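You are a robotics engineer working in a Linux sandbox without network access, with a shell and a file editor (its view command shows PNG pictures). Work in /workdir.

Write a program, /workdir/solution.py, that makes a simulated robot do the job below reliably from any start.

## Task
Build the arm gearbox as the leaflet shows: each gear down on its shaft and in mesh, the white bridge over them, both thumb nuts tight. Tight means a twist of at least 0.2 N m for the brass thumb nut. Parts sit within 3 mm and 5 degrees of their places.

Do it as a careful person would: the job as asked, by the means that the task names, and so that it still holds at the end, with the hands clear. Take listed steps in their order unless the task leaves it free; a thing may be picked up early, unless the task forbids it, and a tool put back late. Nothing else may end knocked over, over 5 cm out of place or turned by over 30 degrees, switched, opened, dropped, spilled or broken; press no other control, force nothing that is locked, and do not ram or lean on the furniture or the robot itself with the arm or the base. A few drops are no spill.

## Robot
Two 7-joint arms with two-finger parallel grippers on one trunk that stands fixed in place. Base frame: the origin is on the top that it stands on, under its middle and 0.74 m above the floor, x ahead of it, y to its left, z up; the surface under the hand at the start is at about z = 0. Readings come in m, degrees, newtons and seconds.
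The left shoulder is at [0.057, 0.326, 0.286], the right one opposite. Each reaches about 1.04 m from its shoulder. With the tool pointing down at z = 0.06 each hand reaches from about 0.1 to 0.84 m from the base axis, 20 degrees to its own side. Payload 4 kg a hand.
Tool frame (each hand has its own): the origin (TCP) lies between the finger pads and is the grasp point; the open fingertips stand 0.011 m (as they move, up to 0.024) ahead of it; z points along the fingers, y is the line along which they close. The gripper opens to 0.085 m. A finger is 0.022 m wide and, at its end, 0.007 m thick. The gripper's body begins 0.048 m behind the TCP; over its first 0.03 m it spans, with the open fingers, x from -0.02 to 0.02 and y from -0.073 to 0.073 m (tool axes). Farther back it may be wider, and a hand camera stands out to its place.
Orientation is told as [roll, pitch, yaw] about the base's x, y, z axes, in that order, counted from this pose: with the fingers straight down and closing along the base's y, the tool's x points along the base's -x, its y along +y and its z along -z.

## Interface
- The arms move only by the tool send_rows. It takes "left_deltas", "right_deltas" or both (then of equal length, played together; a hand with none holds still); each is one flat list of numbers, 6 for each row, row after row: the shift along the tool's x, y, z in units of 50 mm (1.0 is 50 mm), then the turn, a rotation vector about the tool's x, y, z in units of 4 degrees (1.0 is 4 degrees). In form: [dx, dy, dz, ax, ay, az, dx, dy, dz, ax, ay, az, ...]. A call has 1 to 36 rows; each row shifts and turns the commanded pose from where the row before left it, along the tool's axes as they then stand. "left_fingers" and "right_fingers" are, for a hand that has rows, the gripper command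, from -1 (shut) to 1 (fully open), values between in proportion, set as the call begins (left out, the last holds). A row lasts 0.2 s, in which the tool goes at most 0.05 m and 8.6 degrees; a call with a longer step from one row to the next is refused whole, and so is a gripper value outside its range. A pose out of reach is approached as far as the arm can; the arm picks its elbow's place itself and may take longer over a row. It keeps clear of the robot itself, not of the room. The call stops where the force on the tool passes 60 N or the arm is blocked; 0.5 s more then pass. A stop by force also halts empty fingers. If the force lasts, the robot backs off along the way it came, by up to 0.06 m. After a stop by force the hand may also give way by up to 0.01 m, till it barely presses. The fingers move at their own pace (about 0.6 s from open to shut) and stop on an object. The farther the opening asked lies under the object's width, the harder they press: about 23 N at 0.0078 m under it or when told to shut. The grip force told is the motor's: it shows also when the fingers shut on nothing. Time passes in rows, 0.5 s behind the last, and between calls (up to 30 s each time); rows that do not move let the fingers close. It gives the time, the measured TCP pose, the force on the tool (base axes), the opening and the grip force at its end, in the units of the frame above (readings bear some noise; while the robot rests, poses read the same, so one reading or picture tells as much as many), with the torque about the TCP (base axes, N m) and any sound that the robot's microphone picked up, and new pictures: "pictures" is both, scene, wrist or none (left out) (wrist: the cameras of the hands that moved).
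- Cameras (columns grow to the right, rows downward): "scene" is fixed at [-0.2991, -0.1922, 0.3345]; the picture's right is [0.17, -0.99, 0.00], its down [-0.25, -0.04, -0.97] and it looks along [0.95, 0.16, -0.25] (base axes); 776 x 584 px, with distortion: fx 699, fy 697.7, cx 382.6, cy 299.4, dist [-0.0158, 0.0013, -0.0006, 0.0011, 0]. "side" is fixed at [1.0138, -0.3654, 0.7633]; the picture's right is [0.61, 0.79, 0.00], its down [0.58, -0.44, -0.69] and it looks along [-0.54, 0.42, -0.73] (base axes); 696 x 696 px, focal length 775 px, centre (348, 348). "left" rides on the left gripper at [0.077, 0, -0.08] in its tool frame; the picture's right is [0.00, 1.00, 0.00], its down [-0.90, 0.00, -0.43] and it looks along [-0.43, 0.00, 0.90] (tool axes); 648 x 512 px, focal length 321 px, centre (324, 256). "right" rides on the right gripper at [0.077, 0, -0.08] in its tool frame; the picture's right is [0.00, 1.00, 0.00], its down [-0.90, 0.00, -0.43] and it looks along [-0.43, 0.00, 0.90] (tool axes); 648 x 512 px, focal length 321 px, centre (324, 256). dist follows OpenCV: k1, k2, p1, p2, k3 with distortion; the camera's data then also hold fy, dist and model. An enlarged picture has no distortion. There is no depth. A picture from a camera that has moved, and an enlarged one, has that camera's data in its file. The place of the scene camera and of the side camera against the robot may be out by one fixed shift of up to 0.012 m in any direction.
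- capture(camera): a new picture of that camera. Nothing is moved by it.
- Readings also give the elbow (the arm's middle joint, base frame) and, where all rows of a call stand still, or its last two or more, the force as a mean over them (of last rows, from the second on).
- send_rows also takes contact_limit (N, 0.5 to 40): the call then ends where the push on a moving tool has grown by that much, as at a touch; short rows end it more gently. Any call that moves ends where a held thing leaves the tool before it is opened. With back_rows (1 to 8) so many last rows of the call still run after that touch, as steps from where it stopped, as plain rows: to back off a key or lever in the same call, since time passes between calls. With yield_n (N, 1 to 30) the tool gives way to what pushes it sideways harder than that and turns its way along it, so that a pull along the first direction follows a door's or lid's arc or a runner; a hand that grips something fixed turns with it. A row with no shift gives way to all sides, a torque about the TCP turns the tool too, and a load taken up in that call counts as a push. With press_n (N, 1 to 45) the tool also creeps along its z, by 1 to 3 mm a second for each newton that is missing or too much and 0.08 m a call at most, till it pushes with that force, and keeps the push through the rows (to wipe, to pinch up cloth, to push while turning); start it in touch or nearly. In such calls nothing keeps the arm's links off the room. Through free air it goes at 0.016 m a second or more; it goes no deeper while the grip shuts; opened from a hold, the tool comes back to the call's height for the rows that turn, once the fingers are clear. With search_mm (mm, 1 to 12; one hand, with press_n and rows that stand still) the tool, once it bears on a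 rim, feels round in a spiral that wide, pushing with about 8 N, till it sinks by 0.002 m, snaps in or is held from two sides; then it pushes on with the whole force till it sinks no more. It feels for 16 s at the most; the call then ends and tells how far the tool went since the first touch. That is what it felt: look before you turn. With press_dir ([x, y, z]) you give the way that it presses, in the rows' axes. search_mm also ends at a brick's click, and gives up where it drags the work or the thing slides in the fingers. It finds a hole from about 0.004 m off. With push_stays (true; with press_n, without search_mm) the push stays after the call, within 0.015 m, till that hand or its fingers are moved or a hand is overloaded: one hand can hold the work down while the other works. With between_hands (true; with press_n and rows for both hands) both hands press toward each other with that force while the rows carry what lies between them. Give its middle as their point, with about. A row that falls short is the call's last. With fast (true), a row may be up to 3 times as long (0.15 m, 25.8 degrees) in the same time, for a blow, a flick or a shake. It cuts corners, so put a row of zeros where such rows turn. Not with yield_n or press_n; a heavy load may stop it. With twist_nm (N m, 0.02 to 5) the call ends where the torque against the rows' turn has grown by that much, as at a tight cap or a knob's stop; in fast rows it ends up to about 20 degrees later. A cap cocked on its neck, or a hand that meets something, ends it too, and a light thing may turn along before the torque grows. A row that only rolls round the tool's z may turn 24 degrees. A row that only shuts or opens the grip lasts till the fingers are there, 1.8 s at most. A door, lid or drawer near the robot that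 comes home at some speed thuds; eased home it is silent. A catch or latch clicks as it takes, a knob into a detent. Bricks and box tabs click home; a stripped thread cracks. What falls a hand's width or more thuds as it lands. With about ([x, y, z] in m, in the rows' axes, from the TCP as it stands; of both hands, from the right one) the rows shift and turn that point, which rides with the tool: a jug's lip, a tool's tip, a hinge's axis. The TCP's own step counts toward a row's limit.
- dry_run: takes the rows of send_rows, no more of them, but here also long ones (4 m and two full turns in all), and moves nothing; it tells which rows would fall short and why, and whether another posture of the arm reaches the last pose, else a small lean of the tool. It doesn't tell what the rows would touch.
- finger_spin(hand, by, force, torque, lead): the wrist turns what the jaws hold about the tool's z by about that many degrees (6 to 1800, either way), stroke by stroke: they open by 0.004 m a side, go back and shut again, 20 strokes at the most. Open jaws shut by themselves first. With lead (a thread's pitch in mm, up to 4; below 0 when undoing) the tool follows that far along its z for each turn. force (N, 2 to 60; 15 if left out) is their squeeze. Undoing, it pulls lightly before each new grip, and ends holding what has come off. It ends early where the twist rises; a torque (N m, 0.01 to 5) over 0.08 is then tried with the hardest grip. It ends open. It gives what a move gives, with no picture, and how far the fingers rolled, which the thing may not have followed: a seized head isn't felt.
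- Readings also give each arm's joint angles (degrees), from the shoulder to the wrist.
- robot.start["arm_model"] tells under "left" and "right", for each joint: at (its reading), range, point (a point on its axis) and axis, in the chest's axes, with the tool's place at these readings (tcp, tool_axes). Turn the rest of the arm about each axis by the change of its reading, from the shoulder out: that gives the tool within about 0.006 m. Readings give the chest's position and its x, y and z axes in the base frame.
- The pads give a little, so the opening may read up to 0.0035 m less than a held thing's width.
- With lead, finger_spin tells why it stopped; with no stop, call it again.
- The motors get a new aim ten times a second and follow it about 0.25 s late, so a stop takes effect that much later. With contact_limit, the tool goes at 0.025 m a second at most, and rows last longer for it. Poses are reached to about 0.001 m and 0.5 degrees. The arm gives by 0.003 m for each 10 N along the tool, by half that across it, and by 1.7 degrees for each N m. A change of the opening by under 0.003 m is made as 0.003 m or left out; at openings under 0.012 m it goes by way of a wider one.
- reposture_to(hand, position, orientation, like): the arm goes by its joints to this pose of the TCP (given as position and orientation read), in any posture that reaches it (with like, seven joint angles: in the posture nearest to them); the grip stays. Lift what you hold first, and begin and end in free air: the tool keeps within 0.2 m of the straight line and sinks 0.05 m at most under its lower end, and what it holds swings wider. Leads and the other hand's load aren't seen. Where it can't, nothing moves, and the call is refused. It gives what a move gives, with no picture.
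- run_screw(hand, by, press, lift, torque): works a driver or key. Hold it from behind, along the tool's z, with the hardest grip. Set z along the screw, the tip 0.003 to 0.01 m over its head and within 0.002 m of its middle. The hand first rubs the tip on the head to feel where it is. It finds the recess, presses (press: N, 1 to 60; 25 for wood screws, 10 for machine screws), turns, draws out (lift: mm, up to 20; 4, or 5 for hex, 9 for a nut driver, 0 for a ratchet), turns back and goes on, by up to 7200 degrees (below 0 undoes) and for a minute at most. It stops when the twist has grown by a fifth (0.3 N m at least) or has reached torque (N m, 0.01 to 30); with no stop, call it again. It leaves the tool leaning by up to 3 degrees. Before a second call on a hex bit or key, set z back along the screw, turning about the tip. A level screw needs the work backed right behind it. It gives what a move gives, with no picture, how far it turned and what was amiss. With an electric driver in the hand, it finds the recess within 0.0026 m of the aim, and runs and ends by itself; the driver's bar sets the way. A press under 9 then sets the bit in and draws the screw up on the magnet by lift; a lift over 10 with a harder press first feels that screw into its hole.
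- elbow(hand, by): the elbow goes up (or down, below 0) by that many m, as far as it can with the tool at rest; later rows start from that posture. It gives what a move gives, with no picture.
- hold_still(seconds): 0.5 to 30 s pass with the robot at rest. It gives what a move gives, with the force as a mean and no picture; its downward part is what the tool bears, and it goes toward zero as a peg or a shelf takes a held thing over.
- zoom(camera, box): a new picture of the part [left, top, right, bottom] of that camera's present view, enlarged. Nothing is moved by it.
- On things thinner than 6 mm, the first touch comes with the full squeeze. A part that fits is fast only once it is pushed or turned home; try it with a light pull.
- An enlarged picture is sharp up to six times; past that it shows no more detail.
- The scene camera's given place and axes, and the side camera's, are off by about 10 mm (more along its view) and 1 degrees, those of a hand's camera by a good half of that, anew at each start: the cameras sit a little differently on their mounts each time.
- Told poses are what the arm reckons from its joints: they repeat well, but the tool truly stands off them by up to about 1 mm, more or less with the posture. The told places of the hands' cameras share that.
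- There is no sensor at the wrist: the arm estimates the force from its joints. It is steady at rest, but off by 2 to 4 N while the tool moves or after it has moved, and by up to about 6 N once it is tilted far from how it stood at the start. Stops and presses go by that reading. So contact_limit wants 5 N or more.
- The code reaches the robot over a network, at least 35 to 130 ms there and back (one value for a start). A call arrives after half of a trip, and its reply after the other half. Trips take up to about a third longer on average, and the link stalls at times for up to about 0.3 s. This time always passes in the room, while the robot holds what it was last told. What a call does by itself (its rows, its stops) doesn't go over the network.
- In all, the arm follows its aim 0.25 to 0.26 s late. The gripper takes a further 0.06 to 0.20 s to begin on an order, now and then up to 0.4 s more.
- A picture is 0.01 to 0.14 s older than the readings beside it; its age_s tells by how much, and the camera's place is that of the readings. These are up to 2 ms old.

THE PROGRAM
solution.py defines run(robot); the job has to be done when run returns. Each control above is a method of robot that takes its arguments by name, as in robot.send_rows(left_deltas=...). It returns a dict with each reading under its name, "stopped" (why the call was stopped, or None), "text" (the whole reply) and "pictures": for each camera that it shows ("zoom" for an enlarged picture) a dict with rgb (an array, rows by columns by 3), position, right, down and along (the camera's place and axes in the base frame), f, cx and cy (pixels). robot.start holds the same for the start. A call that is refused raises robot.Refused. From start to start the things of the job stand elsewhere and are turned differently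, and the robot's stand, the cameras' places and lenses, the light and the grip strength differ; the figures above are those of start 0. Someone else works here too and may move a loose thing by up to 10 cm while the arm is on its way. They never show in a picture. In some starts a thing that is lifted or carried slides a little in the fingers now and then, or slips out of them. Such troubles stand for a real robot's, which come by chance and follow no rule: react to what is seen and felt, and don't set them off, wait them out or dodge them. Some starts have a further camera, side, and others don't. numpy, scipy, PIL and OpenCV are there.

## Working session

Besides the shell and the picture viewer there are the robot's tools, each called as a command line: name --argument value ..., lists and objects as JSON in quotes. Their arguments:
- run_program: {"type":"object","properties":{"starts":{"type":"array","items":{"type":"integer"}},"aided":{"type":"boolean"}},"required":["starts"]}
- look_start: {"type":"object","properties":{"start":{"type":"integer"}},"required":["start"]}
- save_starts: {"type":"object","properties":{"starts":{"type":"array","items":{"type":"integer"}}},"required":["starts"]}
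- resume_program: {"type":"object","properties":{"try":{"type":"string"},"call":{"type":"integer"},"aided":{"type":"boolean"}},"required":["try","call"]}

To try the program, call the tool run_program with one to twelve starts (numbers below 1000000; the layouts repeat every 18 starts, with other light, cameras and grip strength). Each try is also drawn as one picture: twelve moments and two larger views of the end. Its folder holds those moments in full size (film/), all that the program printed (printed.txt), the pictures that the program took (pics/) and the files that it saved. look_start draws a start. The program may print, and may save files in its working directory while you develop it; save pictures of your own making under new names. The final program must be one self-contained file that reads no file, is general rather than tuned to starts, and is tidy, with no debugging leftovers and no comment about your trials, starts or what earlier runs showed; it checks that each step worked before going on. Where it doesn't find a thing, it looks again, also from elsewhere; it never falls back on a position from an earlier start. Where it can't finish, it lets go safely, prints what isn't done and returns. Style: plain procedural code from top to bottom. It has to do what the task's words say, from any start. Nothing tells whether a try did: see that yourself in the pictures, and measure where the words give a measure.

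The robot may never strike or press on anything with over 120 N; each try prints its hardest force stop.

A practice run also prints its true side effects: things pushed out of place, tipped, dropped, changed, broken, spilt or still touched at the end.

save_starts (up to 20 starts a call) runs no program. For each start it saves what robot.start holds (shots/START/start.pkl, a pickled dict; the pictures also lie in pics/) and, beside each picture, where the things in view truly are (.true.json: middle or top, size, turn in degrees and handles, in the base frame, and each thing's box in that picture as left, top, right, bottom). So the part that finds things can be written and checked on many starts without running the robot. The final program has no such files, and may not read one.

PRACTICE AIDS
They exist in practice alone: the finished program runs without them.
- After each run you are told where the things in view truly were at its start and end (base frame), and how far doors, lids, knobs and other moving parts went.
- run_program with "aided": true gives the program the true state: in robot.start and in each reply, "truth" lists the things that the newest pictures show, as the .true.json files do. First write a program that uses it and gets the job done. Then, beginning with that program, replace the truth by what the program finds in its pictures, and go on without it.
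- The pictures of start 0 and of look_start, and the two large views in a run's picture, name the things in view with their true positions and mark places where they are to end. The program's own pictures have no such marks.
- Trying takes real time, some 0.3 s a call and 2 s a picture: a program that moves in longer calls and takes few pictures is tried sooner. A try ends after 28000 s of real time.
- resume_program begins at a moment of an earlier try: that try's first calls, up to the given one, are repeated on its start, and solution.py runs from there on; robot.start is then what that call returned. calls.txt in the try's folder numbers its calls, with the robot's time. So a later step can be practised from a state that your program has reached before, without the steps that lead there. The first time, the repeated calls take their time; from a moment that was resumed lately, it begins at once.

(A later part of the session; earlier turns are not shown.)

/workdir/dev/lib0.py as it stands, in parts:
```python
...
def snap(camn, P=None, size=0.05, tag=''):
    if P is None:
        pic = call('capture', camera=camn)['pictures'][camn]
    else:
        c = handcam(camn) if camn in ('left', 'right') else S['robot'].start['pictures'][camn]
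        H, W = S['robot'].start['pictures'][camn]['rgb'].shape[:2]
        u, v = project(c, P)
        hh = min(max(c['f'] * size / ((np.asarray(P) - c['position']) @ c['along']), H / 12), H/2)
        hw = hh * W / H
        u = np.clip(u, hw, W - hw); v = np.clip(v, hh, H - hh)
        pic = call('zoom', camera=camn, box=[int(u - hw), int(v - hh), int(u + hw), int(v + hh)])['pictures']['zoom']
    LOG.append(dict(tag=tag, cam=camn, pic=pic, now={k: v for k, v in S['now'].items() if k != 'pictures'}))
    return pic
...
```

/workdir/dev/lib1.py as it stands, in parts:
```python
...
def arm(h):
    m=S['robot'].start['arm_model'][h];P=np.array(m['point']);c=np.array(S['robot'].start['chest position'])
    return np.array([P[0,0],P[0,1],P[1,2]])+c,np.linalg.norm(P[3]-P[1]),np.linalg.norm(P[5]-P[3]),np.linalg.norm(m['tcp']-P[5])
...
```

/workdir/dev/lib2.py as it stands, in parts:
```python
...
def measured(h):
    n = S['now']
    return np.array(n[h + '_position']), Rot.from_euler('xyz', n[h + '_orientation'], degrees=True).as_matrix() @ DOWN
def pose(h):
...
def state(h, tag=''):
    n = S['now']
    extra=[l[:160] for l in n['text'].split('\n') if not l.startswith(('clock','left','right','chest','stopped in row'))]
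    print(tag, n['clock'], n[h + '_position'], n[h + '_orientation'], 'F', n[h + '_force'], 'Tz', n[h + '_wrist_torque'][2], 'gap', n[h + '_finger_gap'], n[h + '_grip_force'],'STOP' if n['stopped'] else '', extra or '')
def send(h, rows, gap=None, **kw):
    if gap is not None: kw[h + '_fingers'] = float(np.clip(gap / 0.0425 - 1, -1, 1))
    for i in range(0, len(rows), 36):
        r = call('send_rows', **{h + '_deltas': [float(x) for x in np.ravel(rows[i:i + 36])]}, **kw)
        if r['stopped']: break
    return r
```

View /workdir/pics/m.png

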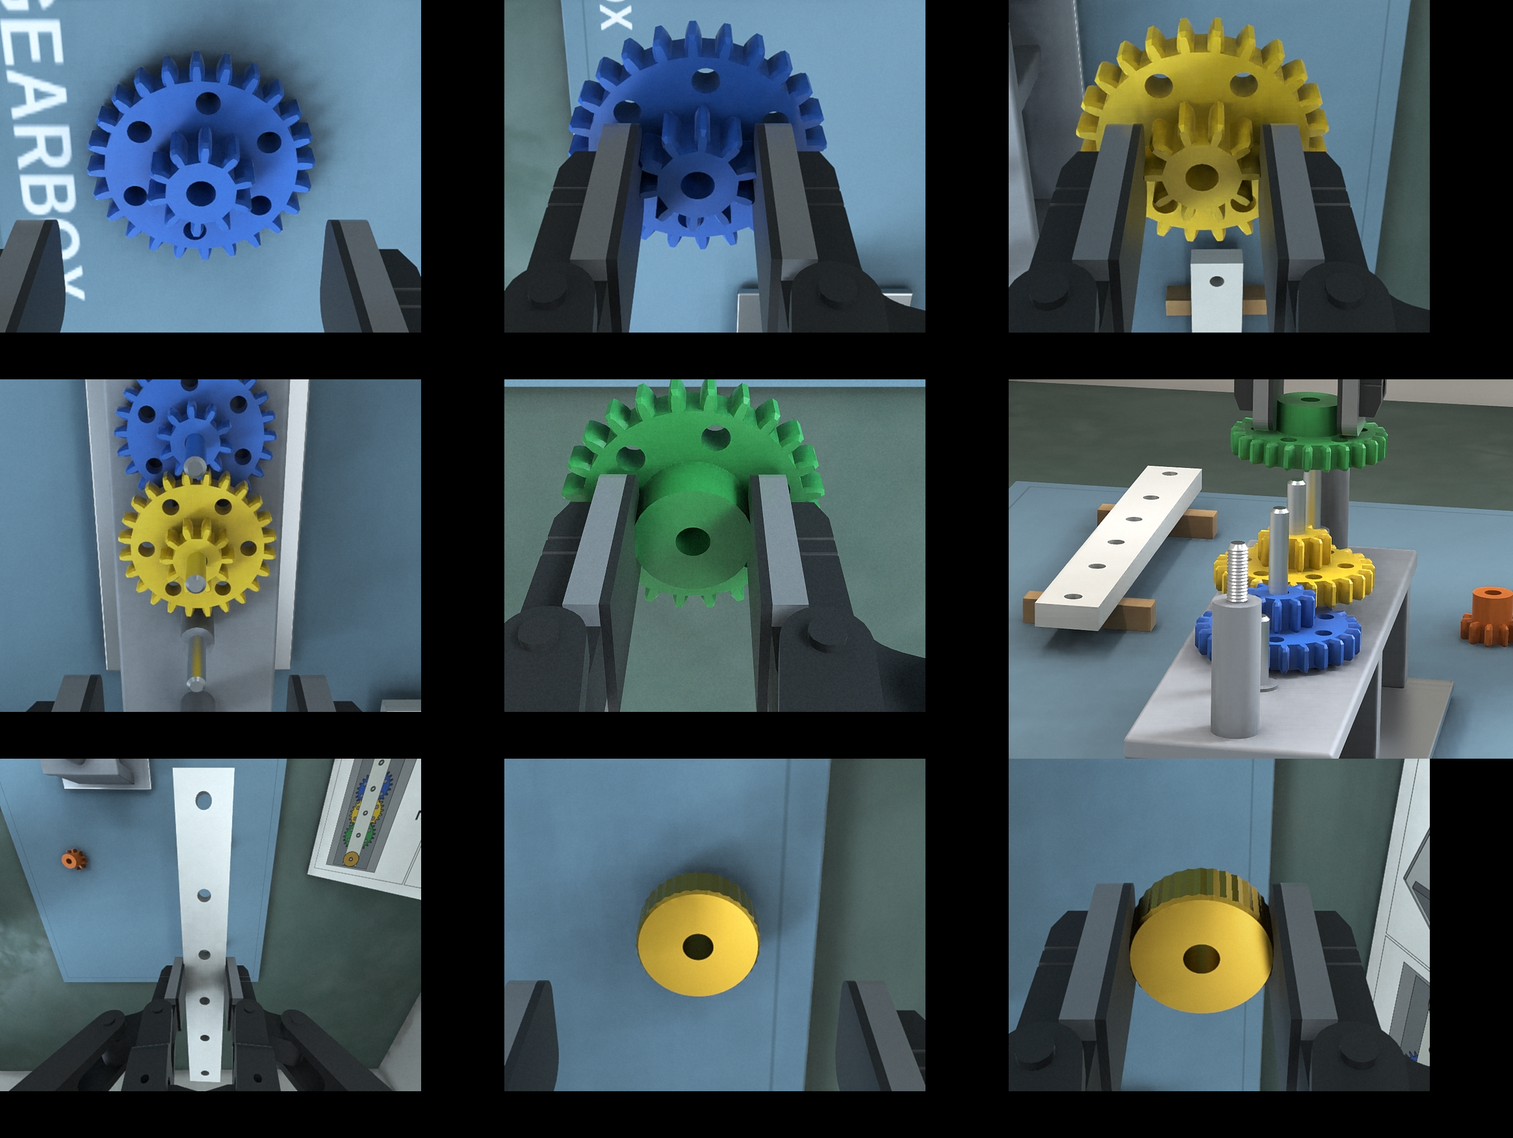

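```bash
cd /workdir && mkdir -p src && cat > src/a_base.py <<'E'
"""Builds the arm gearbox: four gears, the bridge and two thumb nuts, in the leaflet's order.

Lengths are in m and angles in degrees. A pose is a pair (position, 3 x 3 axes) in the base frame.
The board's and the frame's axes: x along the shafts from the motor end, y toward the leaflet, z up.
"""
from types import SimpleNamespace

import cv2
import numpy as np
from scipy import ndimage
from scipy.optimize import least_squares
from scipy.spatial.transform import Rotation

X, Y, Z = np.eye(3)
DOWN = np.diag([-1.0, 1.0, -1.0])
SIDE = {"left": 1, "right": -1}
CAMERA_MOUNT = (np.array([0.077, 0.0, -0.08]),
                Rotation.from_matrix(np.c_[[0, 1, 0], [-0.9032, 0, -0.4292], [-0.4292, 0, 0.9032]]).as_matrix())
OPEN = 0.085
TRAVEL_Z = 0.18

BOARD_HALF, BOARD_TOP = np.array([0.36, 0.15]), 0.01
FRAME_ON_BOARD = np.array([0.0, -0.03, 0.0])
LEAFLET_FOOT, LEAFLET_LEAN = 0.195, 28.0
PLATE_HALF, PLATE_TOP, PLATE_UNDER = (0.104, 0.03), 0.064, 0.058
POSTS, POST_TOP, STUD_TOP = (-0.0918, 0.0918), 0.103, 0.12
# For each gear: its shaft's place along the frame, and the heights of the shaft's collar and tip.
SHAFTS = {"pinion": (-0.0516, 0.065, 0.086), "blue gear": (-0.0172, 0.065, 0.11),
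          "yellow gear": (0.0172, 0.0745, 0.11), "green gear": (0.0516, 0.084, 0.11)}


class Trouble(Exception):
    """A step did not work out."""


# ---------------------------------------------------------------- geometry

def unit(v):
    return np.asarray(v, float) / (np.linalg.norm(v, axis=-1, keepdims=True) + 1e-12)


def turn(axis, degrees):
    return Rotation.from_rotvec(unit(axis) * np.radians(degrees)).as_matrix()


def turn_by(vector):
    return Rotation.from_rotvec(vector).as_matrix()


def wrap(degrees):
    return (degrees + 180) % 360 - 180


def angle_between(a, b):
    return np.degrees(np.arccos(np.clip(unit(a) @ unit(b), -1, 1)))


def angle_about(a, b, axis):
    return np.degrees(np.arctan2(np.cross(a, b) @ axis, a @ b - (a @ axis) * (b @ axis)))


def swing(a, b):
    """The rotation vector that takes direction a to direction b by the shortest way."""
    return unit(np.cross(a, b) + 1e-9 * X) * np.radians(angle_between(a, b))


def out_of(pose, points):
    return np.asarray(points) @ pose[1].T + pose[0]


def into(pose, points):
    return (np.asarray(points) - pose[0]) @ pose[1]


def chain(outer, inner):
    return out_of(outer, inner[0]), outer[1] @ inner[1]


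def inverse(pose):
    return -pose[0] @ pose[1], pose[1].T


def shifted(pose, shift):
    return pose[0] + shift, pose[1]


def at_height(pose, z):
    return np.array([pose[0][0], pose[0][1], z]), pose[1]


def nudged(pose, change):
    """The pose shifted along and turned about its own axes by the six numbers of change."""
    return chain(pose, (change[:3], turn_by(change[3:6])))


def box(pose, low, high):
    low, high = np.minimum(low, high), np.maximum(low, high)
    return (out_of(pose, (low + high) / 2), pose[1]), (high - low) / 2


def distance_to(solid, points):
    """How far the points are outside a box (three half sizes) or a cylinder (radius, half height)."""
    pose, half = solid
    local = np.abs(into(pose, points))
    if len(half) == 2:
        local = np.stack([np.hypot(local[..., 0], local[..., 1]), local[..., 2]], -1)
    beyond = local - half
    return np.linalg.norm(np.maximum(beyond, 0), axis=-1) + np.minimum(beyond.max(-1), 0)


def hidden(eye, points, boxes, margin=0.0):
    """Which of the points one of the boxes hides from the eye."""
    result = np.zeros(len(points), bool)
    for pose, half in boxes:
        start = into(pose, eye)
        way = into(pose, points) - start + 1e-12
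        a, b = (-half - margin - start) / way, (half + margin - start) / way
        enter, leave = np.minimum(a, b).max(1), np.maximum(a, b).min(1)
        result |= (enter < leave) & (enter < 0.995) & (leave > 0)
    return result


# ---------------------------------------------------------------- the arms

def fingertip(gap):
    """How far the fingertips stand ahead of the TCP at this opening."""
    return np.interp(gap, [0, 0.025, 0.04, 0.05, 0.06, 0.073, 0.085],
                     [0.0244, 0.024, 0.0227, 0.0212, 0.0187, 0.0152, 0.011])


def finger_boxes(tool, gap):
    tip, half = fingertip(gap), gap / 2
    return [box(tool, [-x, s * inner, back], [x, s * outer, front]) for s in (-1, 1)
            for x, inner, outer, back, front in ((0.011, half, half + 0.0075, tip - 0.038, tip),
                                                 (0.009, half, half + 0.015, tip - 0.038, tip - 0.006),
                                                 (0.019, half, half + 0.032, -0.06, tip - 0.037))]


def camera_toward(heading, pitch=0.0):
    """Tool axes with the fingers down and the camera on the side of this heading."""
    return turn(Z, heading - 180) @ DOWN @ turn(Y, pitch)


def heading_of(v):
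    return np.degrees(np.arctan2(v[1], v[0]))


def arm_lengths(start, hand):
    model = start["arm_model"][hand]
    joints = np.array(model["point"])
    return SimpleNamespace(shoulder=np.r_[joints[0, :2], joints[1, 2]] + start["chest position"],
                           upper=np.linalg.norm(joints[3] - joints[1]), fore=np.linalg.norm(joints[5] - joints[3]),
                           hand=np.linalg.norm(model["tcp"] - joints[5]))


def posture(job, hand, tool):
    """The joint angles that reach this pose with the elbow straight up."""
    arm, along = job.arms[hand], tool[1][:, 2]
    wrist = tool[0] - arm.hand * along - arm.shoulder
    span, outward = np.linalg.norm(wrist), unit(wrist * [1, 1, 0])
    bend = np.arccos(np.clip((span ** 2 - arm.upper ** 2 - arm.fore ** 2) / (2 * arm.upper * arm.fore), -1, 1))
    lean = np.arccos(wrist[2] / span) - np.arctan2(arm.fore * np.sin(bend), arm.upper + arm.fore * np.cos(bend))
    fore = np.sin(lean + bend) * outward + np.cos(lean + bend) * Z
    hinge = unit(np.cross(fore, along))
    s = SIDE[hand]
    return np.array([-s * heading_of(wrist), np.degrees(lean), 0.0, np.degrees(bend),
                     s * angle_about(np.cross(Z, outward), hinge, fore), angle_between(fore, along),
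                     s * angle_about(-hinge, tool[1][:, 1], along)])


def strain(job, hand, tool):
    """About 0 for a pose that the arm takes with ease, more near its limits, infinite beyond them."""
    heading, _, _, bend, roll, flex, twist = np.abs(posture(job, hand, tool))
    wrist = tool[0] - job.arms[hand].hand * tool[1][:, 2]
    across = -min(SIDE[hand] * tool[0][1], SIDE[hand] * wrist[1])
    if not (22 < bend < 141 and 16 < flex < 110 and roll < 80 and twist < 155 and heading < 100 and across < 0.21):
        return np.inf
    return ((twist / 130) ** 4 + (roll / 70) ** 4 + max(0, 28 - flex) / 12 + max(0, 40 - bend) / 20
            + max(0, bend - 135) / 12 + max(0, across - 0.12) / 0.05)


def measured(job, hand):
    axes = Rotation.from_euler("xyz", job.now[hand + "_orientation"], degrees=True).as_matrix() @ DOWN
    return np.array(job.now[hand + "_position"], float), axes


def gap_of(job, hand):
    return job.now[hand + "_finger_gap"]


def follow(job, hand, poses, gap=None, **options):
    """Takes the tool through the poses, one a row, and tells why it was stopped, if it was.

    Rows count from the commanded pose, which no reading gives: job.aim keeps track of it.
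    """
    if gap is not None:
        options[hand + "_fingers"] = float(np.clip(2 * gap / OPEN - 1, -1, 1))
    for first in range(0, len(poses), 36):
        begin, rows = job.aim[hand], []
        last = begin
        for pose in poses[first:first + 36]:
            shift, axes = chain(inverse(last), pose)
            rows += [*(shift / 0.05), *(Rotation.from_matrix(axes).as_rotvec(degrees=True) / 4)]
            last = pose
        job.now = job.robot.send_rows(**{hand + "_deltas": [float(v) for v in rows]}, **options)
        here = measured(job, hand)
        miss = np.r_[into(last, here[0]), Rotation.from_matrix(last[1].T @ here[1]).as_rotvec()]
        way = unit(last[0] - begin[0])
        if "row's line" in (job.now["stopped"] or "") and np.allclose(begin[1], last[1], atol=0.02):
            job.aim[hand] = (begin[0] + way * (way @ (here[0] - begin[0])), last[1])
        elif job.now["stopped"] or "press_n" in options or np.linalg.norm(miss * [1, 1, 1, 0.1, 0.1, 0.1]) > 0.004:
            job.aim[hand] = here
        else:
            job.aim[hand] = nudged(last, 0.25 * miss)
            continue
        return job.now["stopped"] or (None if "press_n" in options else "the hand fell short")
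    return None


def way_to(job, hand, goal, step):
    """Poses on a straight way to the goal; the wrist turns the way round that its joint allows."""
    begin, shoulder = job.aim[hand], job.arms[hand].shoulder
    tip_over = swing(begin[1][:, 2], goal[1][:, 2])
    twist = angle_about(turn_by(tip_over) @ begin[1][:, 0], goal[1][:, 0], goal[1][:, 2])
    nearest = min(0.25, *(np.linalg.norm((p - shoulder)[:2]) for p in (begin[0], goal[0])))

    def between(t):
        place = begin[0] + t * (goal[0] - begin[0])
        outward = (place - shoulder) * [1, 1, 0]
        place = place + unit(outward) * max(0, nearest - np.linalg.norm(outward))
        return place, turn_by(t * tip_over) @ begin[1] @ turn(Z, t * twist)

    wound = np.unwrap([posture(job, hand, between(t))[6] for t in np.linspace(0, 1, 12)], period=360)[-1]
    twist += SIDE[hand] * (wrap(wound) - wound)
    count = int(max(np.linalg.norm(goal[0] - begin[0]) / step,
                    np.hypot(twist, np.degrees(np.linalg.norm(tip_over))) / 8.4)) + 1
    return [between(i / count) for i in range(1, count + 1)]


def move(job, hand, goal, gap=None, step=0.035, **options):
    """A move through free air."""
    stopped = follow(job, hand, way_to(job, hand, goal, step), gap, **options)
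    if stopped:
        raise Trouble(f"the {hand} hand did not get there ({stopped})")


def feel(job, hand, goal, force=6.0, step=0.004):
    """A slow move that ends at a touch; tells whether it touched."""
    return bool(follow(job, hand, way_to(job, hand, goal, step), contact_limit=force))


def set_fingers(job, hand, gap):
    follow(job, hand, [job.aim[hand]] * 2, gap)


def settle(job):
    job.now = job.robot.hold_still(seconds=0.5)


def travel(job, hand, goal, gap=None):
    """Up, across above everything on the board, and down to the goal."""
    if job.working != hand:
        if job.working:
            park(job, job.working)
        job.working = hand
    if job.aim[hand][0][2] < TRAVEL_Z - 0.01:
        move(job, hand, at_height(job.aim[hand], TRAVEL_Z))
    move(job, hand, at_height(goal, max(TRAVEL_Z, goal[0][2])), gap)
    if goal[0][2] < TRAVEL_Z:
        move(job, hand, goal)


def parking(hand):
    return np.array([0.31, 0.39 * SIDE[hand], 0.31]), camera_toward(40 * SIDE[hand])


def park(job, hand):
    travel(job, hand, parking(hand))
    job.working = None


def straighten(job, hand):
    """Brings the elbow up over the arm, with the tool where it is."""
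    place, axes = job.aim[hand]
    angles = Rotation.from_matrix(axes @ DOWN).as_euler("xyz", degrees=True)
    job.now = job.robot.reposture_to(hand=hand, position=place.tolist(), orientation=angles.tolist(),
                                     like=posture(job, hand, (place, axes)).tolist())
    job.aim[hand] = measured(job, hand)


E
cat > src/b_see.py <<'E'
# ---------------------------------------------------------------- pictures

def view_of(picture, eye=None):
    """A picture with its camera; the eye's axes are the picture's right, its down and the way it looks."""
    told = (np.array(picture["position"]), np.c_[picture["right"], picture["down"], picture["along"]])
    return SimpleNamespace(rgb=cv2.GaussianBlur(picture["rgb"].astype(np.float32), (0, 0), 0.9), eye=eye or told,
                           f=picture["f"], centre=np.array([picture["cx"], picture["cy"]]) - 0.5,
                           size=np.array(picture["rgb"].shape[1::-1]), fingers=[])


def pixels_of(view, points, eye=None):
    local = into(eye or view.eye, points)
    return view.centre + view.f * local[..., :2] / np.maximum(local[..., 2:], 1e-3)


def rays_of(view, pixels):
    flat = (np.asarray(pixels) - view.centre) / view.f
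    return unit(np.concatenate([flat, np.ones_like(flat[..., :1])], -1) @ view.eye[1].T)


def in_picture(view, pixels, border=2):
    return ((pixels >= border) & (pixels <= view.size - 1 - border)).all(-1)


def sample(image, pixels):
    """The image's values at a two-dimensional array of pixels."""
    pixels = pixels.astype(np.float32)
    return cv2.remap(image, pixels[..., 0], pixels[..., 1], cv2.INTER_CUBIC, borderMode=cv2.BORDER_REPLICATE)


def ball(centre, radius):
    return centre + radius * np.r_[np.eye(3), -np.eye(3)]


def look(job, hand, points=None):
    """A picture by the hand's camera, enlarged to the points if there are any."""
    settle(job)
    tool = measured(job, hand)
    eye = chain(tool, job.mount.get(hand, CAMERA_MOUNT))
    if points is None:
        picture = job.robot.capture(camera=hand)["pictures"][hand]
    else:
        lens = job.lens[hand]
        pixels = np.clip(pixels_of(lens, points, eye), 0, lens.size)
        half = lens.size * np.clip((np.ptp(pixels, axis=0) / lens.size).max(), 1 / 6, 1) / 2
        middle = np.clip((pixels.min(0) + pixels.max(0)) / 2, half, lens.size - half)
        corners = [int(round(v)) for v in (*(middle - half), *(middle + half))]
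        picture = job.robot.zoom(camera=hand, box=corners)["pictures"]["zoom"]
    view = view_of(picture, eye)
    view.tool, view.fingers = tool, finger_boxes(tool, gap_of(job, hand))
    return view


def colour_mask(view, colour):
    r, g, b = np.moveaxis(view.rgb + 3, 2, 0)
    if colour == "board":
        return (b > 1.3 * r) & (b > 1.07 * g) & (b < 1.45 * g) & (g > 1.17 * r)
    if colour == "table":
        return (g > 1.13 * r) & (g > 0.99 * b) & (g < 1.7 * r)
    if colour == "blue":
        return (b > 1.55 * g) & (b > 2.2 * r) & (b > 25)
    if colour == "green":
        return (g > 1.65 * r) & (g > 1.38 * b) & (g > 25)
    if colour == "orange":
        return (r > 1.65 * g) & (r > 2.3 * b) & (r > 25)
    if colour == "yellow":
        return (g > 1.8 * b) & (r > 0.85 * g) & (r < 1.6 * g) & (g > 20)
    return (np.maximum(g, b) < 1.22 * r) & (r < 1.25 * b) & (g > 60)


def edge_normals(view, points, tangents):
    pixels = pixels_of(view, points)
    along = unit(pixels_of(view, points + 1e-4 * tangents) - pixels)
    return pixels, along[:, ::-1] * [-1, 1]


def nearest_edges(view, points, tangents, reach):
    """For points on a model's edges: those near a true edge, that edge's pixels, and the normals."""
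    pixels, normals = edge_normals(view, points, tangents)
    steps = np.arange(-reach - 1, reach + 1.01, 0.2)
    lines = sample(view.rgb, pixels[:, None] + normals[:, None] * steps[:, None])
    slope = np.linalg.norm(lines[:, 5:] - lines[:, :-5], axis=2)
    best = slope.argmax(1)
    good = in_picture(view, pixels, reach + 2) & (slope.max(1) > 4) & (best > 0) & (best < slope.shape[1] - 1)
    return points[good], (pixels + normals * (steps[best] + 0.5)[:, None])[good], normals[good]


def line_edge(a, b, count):
    a, b = np.array(a), np.array(b)
    return np.c_[a + np.linspace(0.06, 0.94, count)[:, None] * (b - a), np.tile(unit(b - a), (count, 1))]


def circle_edge(x, z, radius, count):
    t = np.linspace(0, 2 * np.pi, count, endpoint=False)
    return np.c_[x + radius * np.cos(t), radius * np.sin(t), z + 0 * t, -np.sin(t), np.cos(t), 0 * t]


def placed_edges(view, pose, edges, margin):
    """The points and tangents of a model's edges at this pose, without those behind the fingers."""
    points = out_of(pose, edges[:, :3])
    shown = ~hidden(view.eye[0], points, view.fingers, margin)
    return points[shown], edges[shown, 3:] @ pose[1].T


# ---------------------------------------------------------------- the board and the frame

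def find_board(views):
    """The board's pose, from a plan of where the pictures show board and where bare table; or None."""
    cell, middle = 0.005, np.array([0.45, 0.0, 0.0])
    steps = np.arange(-130, 131) * cell
    grid = np.stack([*np.meshgrid(steps, steps, indexing="ij"), np.full((261, 261), BOARD_TOP)], -1)
    board, table = np.zeros((2, 261, 261), np.float32)
    for view in views:
        pixels = pixels_of(view, middle + grid)
        for plan, colour in ((board, "board"), (table, "table")):
            plan += sample(colour_mask(view, colour).astype(np.float32), pixels) * in_picture(view, pixels)

    def total(plan, length, width, y):
        sums = cv2.boxFilter(plan, -1, (int(width / cell) | 1, int(length / cell) | 1), normalize=False)
        return np.roll(sums, -round(y / cell), 1) * cell ** 2

    best, found = 0.08, None
    for yaw in range(0, 360, 2):
        axes = turn(Z, yaw)
        where = (grid @ axes.T)[..., 1::-1] / cell + 130
        blue, green = sample(board, where), sample(table, where)
        # Neither shows under the frame and under the leaflet, which tells the board's two sides apart.
        score = (total(blue - green, *(2 * BOARD_HALF), 0) - 2 * total(blue, 0.2, 0.07, FRAME_ON_BOARD[1])
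                 - total(green, 0.2, 0.12, LEAFLET_FOOT + 0.1))
        i, j = np.unravel_index(score.argmax(), score.shape)
        if score[i, j] > best:
            best, found = score[i, j], (middle + axes @ [steps[i], steps[j], 0], axes)
    return found


def frame_edges(eye):
    """The edges of the bare frame that show well from this place, in the frame's axes."""
    length, width = PLATE_HALF
    edges, rods = [], []
    for s in (-1, 1):
        z = PLATE_UNDER if s * eye[1] > width else PLATE_TOP
        edges.append(line_edge([-length, s * width, z], [length, s * width, z], 40))
        if s * eye[0] < length - 0.01:
            edges.append(line_edge([s * length, -width, PLATE_TOP], [s * length, width, PLATE_TOP], 16))
    for x in POSTS:
        rods += [(x, 0.007, PLATE_TOP, POST_TOP), (x, 0.0029, POST_TOP, STUD_TOP)]
        edges += [circle_edge(x, POST_TOP, 0.007, 16), circle_edge(x, STUD_TOP, 0.002, 10)]
    for x, collar, tip in SHAFTS.values():
        rods.append((x, 0.003, collar, tip))
        edges += [circle_edge(x, collar, 0.006, 12), circle_edge(x, tip, 0.002, 10)]
    for x, radius, low, high in rods:
        aside = radius * unit(np.cross(Z, eye - x * X))
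        edges += [line_edge([x, 0, low] + s * aside, [x, 0, high] + s * aside, 10) for s in (-1, 1)]
    return np.concatenate(edges)


def spot_frame(view, guess):
    """Where near the guess the frame's edges lie best on those of this picture, and how well."""
    soft = cv2.GaussianBlur(view.rgb, (0, 0), 2.0)
    slopes = [cv2.Sobel(soft, cv2.CV_32F, *order, scale=1 / 8) for order in ((1, 0), (0, 1))]
    steps = np.arange(-0.036, 0.0361, 0.0015)
    shifts = np.array([[x, y, 0] for x in steps for y in steps])
    best = (-1.0, guess)
    for yaw in np.arange(-4.5, 4.6, 1.5):
        pose = (guess[0], turn(Z, yaw) @ guess[1])
        points, tangents = placed_edges(view, pose, frame_edges(into(pose, view.eye[0]))[::2], 0.006)
        normals = edge_normals(view, points, tangents)[1]
        pixels = pixels_of(view, points + shifts[:, None])
        across = sum(sample(slope, pixels) * normals[:, [k]] for k, slope in enumerate(slopes))
        score = (np.tanh(np.linalg.norm(across, axis=2) / 5) * in_picture(view, pixels)).mean(1)
        if score.max() > best[0]:
            best = (score.max(), shifted(pose, shifts[score.argmax()]))
    return best


def fit_frame(views, guess):
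    """The camera's place on the hand and the frame's pose that explain all views, and the share of edges met."""
    def poses(change):
        return nudged(CAMERA_MOUNT, change[:6]), nudged(guess, change[6:])

    def misses(change, matches):
        mount, frame = poses(change)
        errors = [((pixels_of(view, out_of(frame, points), chain(view.tool, mount)) - pixels) * normals).sum(1)
                  for view, (points, pixels, normals) in zip(views, matches)]
        return np.concatenate(errors + [change / [0.02, 0.02, 0.02, 0.03, 0.03, 0.03, 1, 1, 0.001, 0.003, 0.003, 1]])

    marks = np.repeat([[x, y, z] for x in POSTS for y, z in ((-0.03, 0.06), (0.03, 0.06), (0, 0.11))], 2, 0)
    matches = [(marks, pixels_of(view, out_of(spot_frame(view, guess)[1], marks)), np.tile(np.eye(2), (6, 1)) / 6)
               for view in views]
    change = least_squares(misses, np.zeros(12), args=(matches,), loss="soft_l1", x_scale=0.001).x
    for reach in (10, 7, 5, 3, 2, 2):
        mount, frame = poses(change)
        matches, count = [], 0
        for view in views:
            view.eye = chain(view.tool, mount)
            points, tangents = placed_edges(view, frame, frame_edges(into(frame, view.eye[0])), 0.002)
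            count += in_picture(view, pixels_of(view, points)).sum()
            points, pixels, normals = nearest_edges(view, points, tangents, reach)
            matches.append((into(frame, points), pixels, normals))
        fit = least_squares(misses, change, args=(matches,), loss="cauchy", f_scale=reach / 4, x_scale=0.001)
        change = fit.x
    return *poses(change), (np.abs(fit.fun) < 1).sum() / max(count, 1)


def calibrate(job, hand):
    """Looks at the bare frame from several sides, to learn where it stands and how the camera sits on the hand."""
    guess = shifted(job.board, job.board[1] @ FRAME_ON_BOARD)
    middle = guess[0] + 0.08 * Z
    outline = out_of(guess, [[x, y, 0.1] for x in (-0.125, 0.125) for y in (-0.055, 0.055)])
    outward = heading_of(middle - job.arms[hand].shoulder)
    for offset in (0, 20):
        views = []
        for heading, pitch, slant in ((-110, 0, 22), (-55, -15, 35), (0, 0, 12), (55, 15, 8), (110, 0, 28)):
            heading = outward + SIDE[hand] * (offset - heading)
            axes = camera_toward(heading, pitch)
            eye = middle + turn(Z, heading) @ turn(Y, slant) @ (0.21 * Z)
            place = eye - axes @ CAMERA_MOUNT[0]
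            travel(job, hand, at_height((place, axes), max(place[2], TRAVEL_Z)), OPEN)
            views.append(look(job, hand, outline))
        fits = []
        for yaw in (0, 180):
            for view in views:
                view.eye = chain(view.tool, CAMERA_MOUNT)
            fits.append(fit_frame(views, (guess[0], turn(Z, yaw) @ guess[1])))
        mount, frame, share = max(fits, key=lambda fit: fit[2])
        print(f"{hand} hand: frame at {frame[0].round(4)}, {share:.0%} of its edges met")
        if share > 0.45:
            job.mount[hand], job.frame[hand] = mount, frame
            return
    raise Trouble(f"the {hand} camera does not find the frame")


def get_ready(job):
    """Finds the board and brings the arms into working order. An arm on the leaflet's side stands under
    the wall shelf, where its elbow has no room: it only keeps out of the way."""
    views = [view_of(picture) for picture in job.robot.start["pictures"].values()]
    job.board = find_board(views)
    for hand in SIDE:
        if job.board is None:
            move(job, hand, (np.array([0.38, 0.14 * SIDE[hand], 0.32]), job.aim[hand][1]))
            views += [look(job, hand), view_of(job.robot.capture(camera="scene")["pictures"]["scene"])]
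            job.board = find_board(views)
    if job.board is None:
        raise Trouble("the board is not to be seen")
    for hand in SIDE:
        place, axes = job.aim[hand]
        if into(job.board, job.arms[hand].shoulder)[1] < LEAFLET_FOOT:
            job.hands.append(hand)
            move(job, hand, (np.array([0.36, 0.25 * SIDE[hand], 0.31]), axes))
        elif abs(place[1]) < 0.32:
            move(job, hand, (np.array([place[0], 0.33 * SIDE[hand], 0.315]), axes))
    for hand in job.hands:
        job.aim[hand] = parking(hand)
        straighten(job, hand)
    for hand in job.hands:
        calibrate(job, hand)


def new_job(robot):
    job = SimpleNamespace(robot=robot, now=robot.start, hands=[], working=None, mount={}, frame={}, board=None)
    job.arms = {hand: arm_lengths(robot.start, hand) for hand in SIDE}
    job.aim = {hand: measured(job, hand) for hand in SIDE}
    job.lens = {hand: view_of(robot.start["pictures"][hand]) for hand in SIDE}
    return job


E
cat src/a_base.py src/b_see.py > dev/sol.py
cat > dev/t_board.py <<'E'
import pickle,json,glob,time,sys
from sol import *
for s in sorted(int(d.split('/')[-1]) for d in glob.glob('/workdir/shots/*')):
    d=pickle.load(open(f'/workdir/shots/{s}/start.pkl','rb'))
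    t=[t for f in glob.glob(f'/workdir/shots/{s}/pics/*.true.json') for t in json.load(open(f))['things'] if t['name']=='gearbox board'][0]
    out=[]
    for cams in (list(d['pictures']),['scene','left','right']):
        b=find_board([view_of(d['pictures'][c]) for c in cams])
        out.append(None if b is None else (((b[0]-t['centre'])[:2]*1000).round().tolist(),round(wrap(heading_of(b[1][:,0])-t['yaw']))))
    print(s,len(d['pictures']),out)
E
python3 dev/t_board.py; python3 - <<'E'
import sys,pickle;sys.path.insert(0,'/workdir/dev')
from sol import *
d=pickle.load(open('/workdir/shots/0/start.pkl','rb'));v=view_of(d['pictures']['scene'])
for px in ((210,283),(615,296),(660,380)):
    r=rays_of(v,px);print(v.eye[0]-r*v.eye[0][2]/r[2])
E
```

```text
0 4 [([-5.0, 0.0], 0), ([-10.0, 0.0], 0)]
1 4 [([-5.0, 5.0], 0), ([0.0, 10.0], 0)]
2 4 [([-5.0, -10.0], 0), ([-5.0, -25.0], 0)]
3 4 [([0.0, 0.0], 0), ([0.0, -5.0], 0)]
4 4 [([15.0, 0.0], 0), ([25.0, 4.0], 2)]
5 4 [([5.0, 5.0], 0), ([-5.0, 0.0], 0)]
6 4 [([-0.0, 0.0], 0), ([-0.0, 10.0], 0)]
7 4 [([-5.0, 5.0], 0), ([-10.0, 15.0], 0)]
8 4 [([0.0, 5.0], 0), ([5.0, 5.0], 0)]
9 4 [([-0.0, 10.0], 0), ([-0.0, 10.0], 0)]
10 4 [([-15.0, 0.0], 0), ([-15.0, 0.0], 0)]
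11 4 [([0.0, 0.0], 0), ([0.0, 0.0], 0)]
12 4 [([-4.0, 9.0], -2), ([-10.0, -5.0], 0)]
13 4 [([-5.0, 0.0], 0), ([-5.0, 0.0], 0)]
14 4 [([5.0, 5.0], 0), ([10.0, 0.0], 0)]
15 4 [([-5.0, -10.0], 0), ([-9.0, -4.0], 2)]
16 4 [([-5.0, 0.0], 0), ([-5.0, 0.0], 0)]
17 4 [([-10.0, 0.0], 0), ([-15.0, 5.0], 0)]
[1.02703616 0.3968957  0.        ]
[ 1.05678280e+00 -4.12548784e-01 -5.55111512e-17]
[ 0.60821032 -0.40524684  0.        ]
```

save_starts --starts '[18,19,22,30,41,60,77,101,118,139,150,173]'

```text
shots/18: start.pkl, pics/000_scene.true.json, pics/000_right.true.json, pics/000_left.true.json, pics/000_side.true.json
shots/19: start.pkl, pics/000_scene.true.json, pics/000_right.true.json, pics/000_left.true.json, pics/000_side.true.json
shots/22: start.pkl, pics/000_scene.true.json, pics/000_right.true.json, pics/000_left.true.json, pics/000_side.true.json
shots/30: start.pkl, pics/000_scene.true.json, pics/000_right.true.json, pics/000_left.true.json, pics/000_side.true.json
shots/41: start.pkl, pics/000_scene.true.json, pics/000_right.true.json, pics/000_left.true.json, pics/000_side.true.json
shots/60: start.pkl, pics/000_scene.true.json, pics/000_right.true.json, pics/000_left.true.json, pics/000_side.true.json
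shots/77: start.pkl, pics/000_scene.true.json, pics/000_right.true.json, pics/000_left.true.json, pics/000_side.true.json
shots/101: start.pkl, pics/000_scene.true.json, pics/000_right.true.json, pics/000_left.true.json, pics/000_side.true.json
shots/118: start.pkl, pics/000_scene.true.json, pics/000_right.true.json, pics/000_left.true.json, pics/000_side.true.json
shots/139: start.pkl, pics/000_scene.true.json, pics/000_right.true.json, pics/000_left.true.json, pics/000_side.true.json
shots/150: start.pkl, pics/000_scene.true.json, pics/000_right.true.json, pics/000_left.true.json, pics/000_side.true.json
shots/173: start.pkl, pics/000_scene.true.json, pics/000_right.true.json, pics/000_left.true.json, pics/000_side.true.json
```

```bash
cd /workdir && python3 dev/t_board.py | tail -12; python3 - <<'E'
import sys,pickle,json,glob;sys.path.insert(0,'/workdir/dev')
from sol import *
L=pickle.load(open('/workdir/runs/005_start0/log.pkl','rb'));v=view_of(L[0]['pic'])
for px in ((238/.6,146/.6),(50/.6,203/.6),(143/.6,128/.6)):
    r=rays_of(v,px);print(v.eye[0]-r*v.eye[0][2]/r[2])
for s in (0,18,1,19,4,22,12,30,5,41,77):
    d=pickle.load(open(f'shots/{s}/start.pkl','rb'))
    seen={}
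    for f in glob.glob(f'shots/{s}/pics/*.true.json'):
        for t in json.load(open(f))['things']: seen[(t['name'],tuple(t['centre']))]=t
    print(s,d['left_position'],d['right_position'],d['pictures']['scene']['position'],[(k[1][:2],t['tilt']) for k,t in sorted(seen.items()) if k[0][:2] in('bl','mo')])
E
```

```text
18 4 [([5.0, 0.0], 0), ([5.0, 0.0], 0)]
19 4 [([-5.0, -15.0], 0), ([10.0, -10.0], 0)]
22 4 [([-5.0, 0.0], 0), ([5.0, -5.0], 0)]
30 4 [([0.0, 0.0], 0), ([-5.0, 0.0], 0)]
41 4 [([15.0, 5.0], 0), ([15.0, 10.0], 0)]
60 4 [([-0.0, -5.0], 0), ([-5.0, -5.0], 0)]
77 4 [([-5.0, 5.0], 0), ([5.0, -5.0], 0)]
101 4 [([0.0, 10.0], 0), ([15.0, 8.0], 2)]
118 4 [([10.0, -5.0], 0), ([5.0, 0.0], 0)]
139 4 [([5.0, 5.0], 0), ([5.0, 0.0], 0)]
150 4 [([10.0, -10.0], 0), ([10.0, -15.0], 0)]
173 4 [([10.0, 10.0], 0), ([10.0, 10.0], 0)]
[1.12068276 0.42367836 0.        ]
[ 1.1124853  -0.42576801  0.        ]
[0.88373917 0.13960807 0.        ]
0 [0.6347, 0.3352, 0.2447] [0.3623, -0.1002, 0.3751] [-0.2991 -0.1922  0.3345] [((0.422, -0.127), 0), ((0.699, -0.119), 0)]
18 [0.4279, 0.1691, 0.3496] [0.4313, -0.1605, 0.3363] [-0.3005 -0.3108  0.346 ] [((0.422, -0.127), 0), ((0.699, -0.119), 0)]
1 [0.4273, 0.1693, 0.3408] [0.4061, -0.2157, 0.3781] [0.3704 0.9136 0.4143] [((0.232, 0.415), 0), ((0.231, -0.25), 0)]
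19 [0.4973, 0.218, 0.2864] [0.4317, -0.1573, 0.3266] [0.2246 0.9186 0.4311] [((0.232, 0.415), 0), ((0.231, -0.25), 0)]
4 [0.1686, 0.3285, 0.2439] [0.4381, -0.1403, 0.3351] [-0.63   -0.3109  0.7136] [((0.558, -0.127), 0), ((0.66, -0.171), 0)]
22 [0.3738, 0.3347, 0.2444] [0.4294, -0.164, 0.3542] [-0.301  -0.0633  0.4012] [((0.558, -0.127), 0), ((0.66, -0.171), 0)]
12 [0.4216, 0.1831, 0.3245] [0.4242, -0.1781, 0.3755] [0.0654 0.7794 0.3763] [((0.205, 0.056), 0), ((0.173, -0.133), 109)]
30 [0.4396, 0.1344, 0.2766] [0.4052, -0.2182, 0.3444] [0.1602 0.7902 0.403 ] [((0.205, 0.056), 0), ((0.173, -0.133), 109)]
5 [0.4088, 0.2115, 0.3599] [0.3551, -0.1243, 0.3769] [-0.2342 -0.3396  0.5137] [((0.389, -0.145), 0), ((0.692, -0.167), 0)]
41 [0.3742, 0.3354, 0.2791] [0.4277, -0.169, 0.2789] [-0.2351 -0.306   0.4521] [((0.389, -0.145), 0), ((0.692, -0.167), 0)]
77 [0.1689, 0.3288, 0.2442] [0.489, -0.2373, 0.3025] [-0.2982 -0.3505  0.5426] [((0.389, -0.145), 0), ((0.692, -0.167), 0)]
```

save_starts --starts '[23,28,29,36,40,46,47,54,58,59,64,65,72,76,82,83,37,39,55,57]'

```text
shots/23: start.pkl, pics/000_scene.true.json, pics/000_right.true.json, pics/000_left.true.json, pics/000_side.true.json
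shots/28: start.pkl, pics/000_scene.true.json, pics/000_right.true.json, pics/000_left.true.json, pics/000_side.true.json
shots/29: start.pkl, pics/000_scene.true.json, pics/000_right.true.json, pics/000_left.true.json, pics/000_side.true.json
shots/36: start.pkl, pics/000_scene.true.json, pics/000_right.true.json, pics/000_left.true.json, pics/000_side.true.json
shots/40: start.pkl, pics/000_scene.true.json, pics/000_right.true.json, pics/000_left.true.json, pics/000_side.true.json
shots/46: start.pkl, pics/000_scene.true.json, pics/000_right.true.json, pics/000_left.true.json, pics/000_side.true.json
shots/47: start.pkl, pics/000_scene.true.json, pics/000_right.true.json, pics/000_left.true.json, pics/000_side.true.json
shots/54: start.pkl, pics/000_scene.true.json, pics/000_right.true.json, pics/000_left.true.json, pics/000_side.true.json
shots/58: start.pkl, pics/000_scene.true.json, pics/000_right.true.json, pics/000_left.true.json, pics/000_side.true.json
shots/59: start.pkl, pics/000_scene.true.json, pics/000_right.true.json, pics/000_left.true.json, pics/000_side.true.json
shots/64: start.pkl, pics/000_scene.true.json, pics/000_right.true.json, pics/000_left.true.json, pics/000_side.true.json
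shots/65: start.pkl, pics/000_scene.true.json, pics/000_right.true.json, pics/000_left.true.json, pics/000_side.true.json
shots/72: start.pkl, pics/000_scene.true.json, pics/000_right.true.json, pics/000_left.true.json, pics/000_side.true.json
shots/76: start.pkl, pics/000_scene.true.json, pics/000_right.true.json, pics/000_left.true.json, pics/000_side.true.json
shots/82: start.pkl, pics/000_scene.true.json, pics/000_right.true.json, pics/000_left.true.json, pics/000_side.true.json
shots/83: start.pkl, pics/000_scene.true.json, pics/000_right.true.json, pics/000_left.true.json, pics/000_side.true.json
shots/37: start.pkl, pics/000_scene.true.json, pics/000_right.true.json, pics/000_left.true.json, pics/000_side.true.json
shots/39: start.pkl, pics/000_scene.true.json, pics/000_right.true.json, pics/000_left.true.json, pics/000_side.true.json
shots/55: start.pkl, pics/000_scene.true.json, pics/000_right.true.json, pics/000_left.true.json, pics/000_side.true.json
shots/57: start.pkl, pics/000_scene.true.json, pics/000_right.true.json, pics/000_left.true.json, pics/000_side.true.json
```

```bash
cd /workdir && python3 - <<'E'
import sys,pickle,json,glob
import numpy as np
ss=sorted(int(d.split('/')[-1]) for d in glob.glob('/workdir/shots/*'))
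for s in ss:
    d=pickle.load(open(f'shots/{s}/start.pkl','rb'))
    if s%18 in (0,4,5,10,11): print(s,np.round(d['left_position'],2),np.round(d['left_orientation']).astype(int),np.round(d['left_joint angles']).astype(int),np.round(d['left_elbow'],2))
print()
for s in ss:
    d=pickle.load(open(f'shots/{s}/start.pkl','rb'))
    for h in ('left','right'):
        if s%18 in (0,4,5,10,11) and h=='left': continue
        q=d[h+'_joint angles']
        if q[1]<5 or abs(q[2])>85 or abs(d[h+'_position'][1])>0.36 or d[h+'_position'][2]<0.27 or d[h+'_position'][0]>0.52: print(s,h,np.round(d[h+'_position'],2),np.round(d[h+'_orientation']).astype(int),np.round(q).astype(int),np.round(d[h+'_elbow'],2))
E
```

```text
0 [0.63 0.34 0.24] [  0 -29   0] [-142  -34 -116   98  -55   48 -133] [0.24 0.17 0.63]
4 [0.17 0.33 0.24] [  0   2 180] [  0 -29   0 138   0  69   0] [-0.14  0.34  0.65]
5 [0.41 0.21 0.36] [0 0 0] [-106  -29  -88   87  -29   94 -164] [0.1  0.13 0.65]
10 [0.37 0.34 0.32] [0 0 0] [-122  -44  -64  102  -40   99 -121] [0.21 0.07 0.58]
11 [0.33 0.18 0.3 ] [0 0 0] [ -89  -42  -67  104  -38   94 -155] [0.05 0.05 0.6 ]
18 [0.43 0.17 0.35] [0 0 0] [-108  -40  -81   83  -40  101 -159] [0.14 0.06 0.6 ]
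22 [0.37 0.33 0.24] [0 0 0] [-119  -36  -80  112  -36   78 -130] [0.17 0.1  0.62]
23 [0.37 0.33 0.24] [0 0 0] [-120  -41  -75  112  -40   82 -124] [0.19 0.08 0.6 ]
28 [0.37 0.34 0.38] [0 0 0] [-112  -26  -73   92  -25   96 -143] [0.12 0.15 0.66]
29 [0.4  0.23 0.37] [0 0 0] [-106  -34  -76   88  -33   99 -153] [0.12 0.1  0.63]
36 [0.42 0.19 0.34] [0 0 0] [-107  -30  -92   88  -30   90 -166] [0.11 0.12 0.65]
40 [0.41 0.2  0.36] [0 0 0] [-107  -28  -91   84  -28   94 -167] [0.11 0.13 0.65]
41 [0.37 0.34 0.28] [0 0 0] [-125  -51  -63  108  -44   98 -114] [0.24 0.05 0.55]
46 [0.5  0.22 0.31] [0 0 0] [-124  -48  -83   81  131 -101   32] [0.23 0.06 0.56]
47 [0.33 0.18 0.38] [0 0 0] [ -81  -27  -72   93  -25   96 -171] [0.02 0.14 0.66]
54 [0.34 0.16 0.32] [0 0 0] [ -92  -46  -65  100  -42  101 -153] [0.06 0.02 0.57]
58 [0.49 0.23 0.3 ] [0 0 0] [-125  -50  -81   84  130 -101   36] [0.24 0.06 0.55]
59 [0.5  0.34 0.31] [0 0 0] [-138  -50  -78   82  -51  104 -130] [0.3  0.11 0.55]
64 [0.33 0.17 0.38] [0 0 0] [-81 -24 -76  91 157 -95   4] [0.02 0.16 0.67]
65 [0.34 0.17 0.29] [0 0 0] [ -85  -33  -76  105  -32   85 -165] [0.03 0.1  0.63]
72 [0.43 0.17 0.31] [0 0 0] [-108  -44  -80   89  -44   98 -155] [0.14 0.04 0.58]
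76 [0.37 0.34 0.32] [0 0 0] [-116  -36  -71  102  -33   91 -131] [0.16 0.1  0.62]
77 [0.17 0.33 0.24] [  0   2 180] [  0 -29   0 138   0  69   0] [-0.14  0.34  0.66]
82 [0.34 0.15 0.36] [0 0 0] [-85 -28 -79  92 152 -94   5] [0.03 0.13 0.65]
83 [0.33 0.17 0.33] [0 0 0] [ -83  -30  -74   99  -28   90 -169] [0.02 0.12 0.65]
101 [0.33 0.18 0.34] [0 0 0] [ -81  -28  -73   99  -27   89 -170] [0.02 0.13 0.66]
118 [0.46 0.28 0.38] [0 0 0] [-129  -47  -71   78  -48  112 -136] [0.25 0.08 0.57]
173 [0.37 0.34 0.37] [0 0 0] [-112  -27  -73   93  -26   95 -141] [0.13 0.14 0.66]

2 right [ 0.42 -0.34  0.33] [0 0 0] [118 -40  76  96  39  94 138] [ 0.19 -0.56  0.61]
6 left [0.54 0.06 0.31] [0 0 0] [ 18  36 -23  59  14  88 142] [0.3  0.26 0.63]
6 right [ 0.39 -0.24  0.38] [0 0 0] [125 -26  80  91  25  93 136] [ 0.17 -0.47  0.67]
7 right [ 0.46 -0.43  0.36] [0 0 0] [  30   19   63   83  -17   88 -148] [ 0.19 -0.27  0.68]
14 right [ 0.53 -0.31  0.28] [0 0 0] [-34  40 -69  81  37  84 146] [ 0.27 -0.48  0.61]
15 right [ 0.45 -0.3   0.3 ] [0 0 0] [-47  38 -89  92  38  87 137] [ 0.22 -0.52  0.62]
17 right [ 0.46 -0.3   0.3 ] [0 0 0] [-45  37 -87  91  37  87 137] [ 0.23 -0.52  0.62]
57 left [0.49 0.36 0.35] [0 0 0] [  17   16   29   81   -8   85 -168] [0.18 0.3  0.69]
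60 right [ 0.38 -0.26  0.36] [0 0 0] [122 -28  76  96  28  91 133] [ 0.17 -0.49  0.66]
150 left [0.54 0.05 0.3 ] [0 0 0] [ 20  37 -22  58  13  87 142] [0.3  0.25 0.62]
150 right [ 0.5  -0.39  0.33] [0 0 0] [  33   28   66   81  -25   87 -148] [ 0.23 -0.23  0.66]
```

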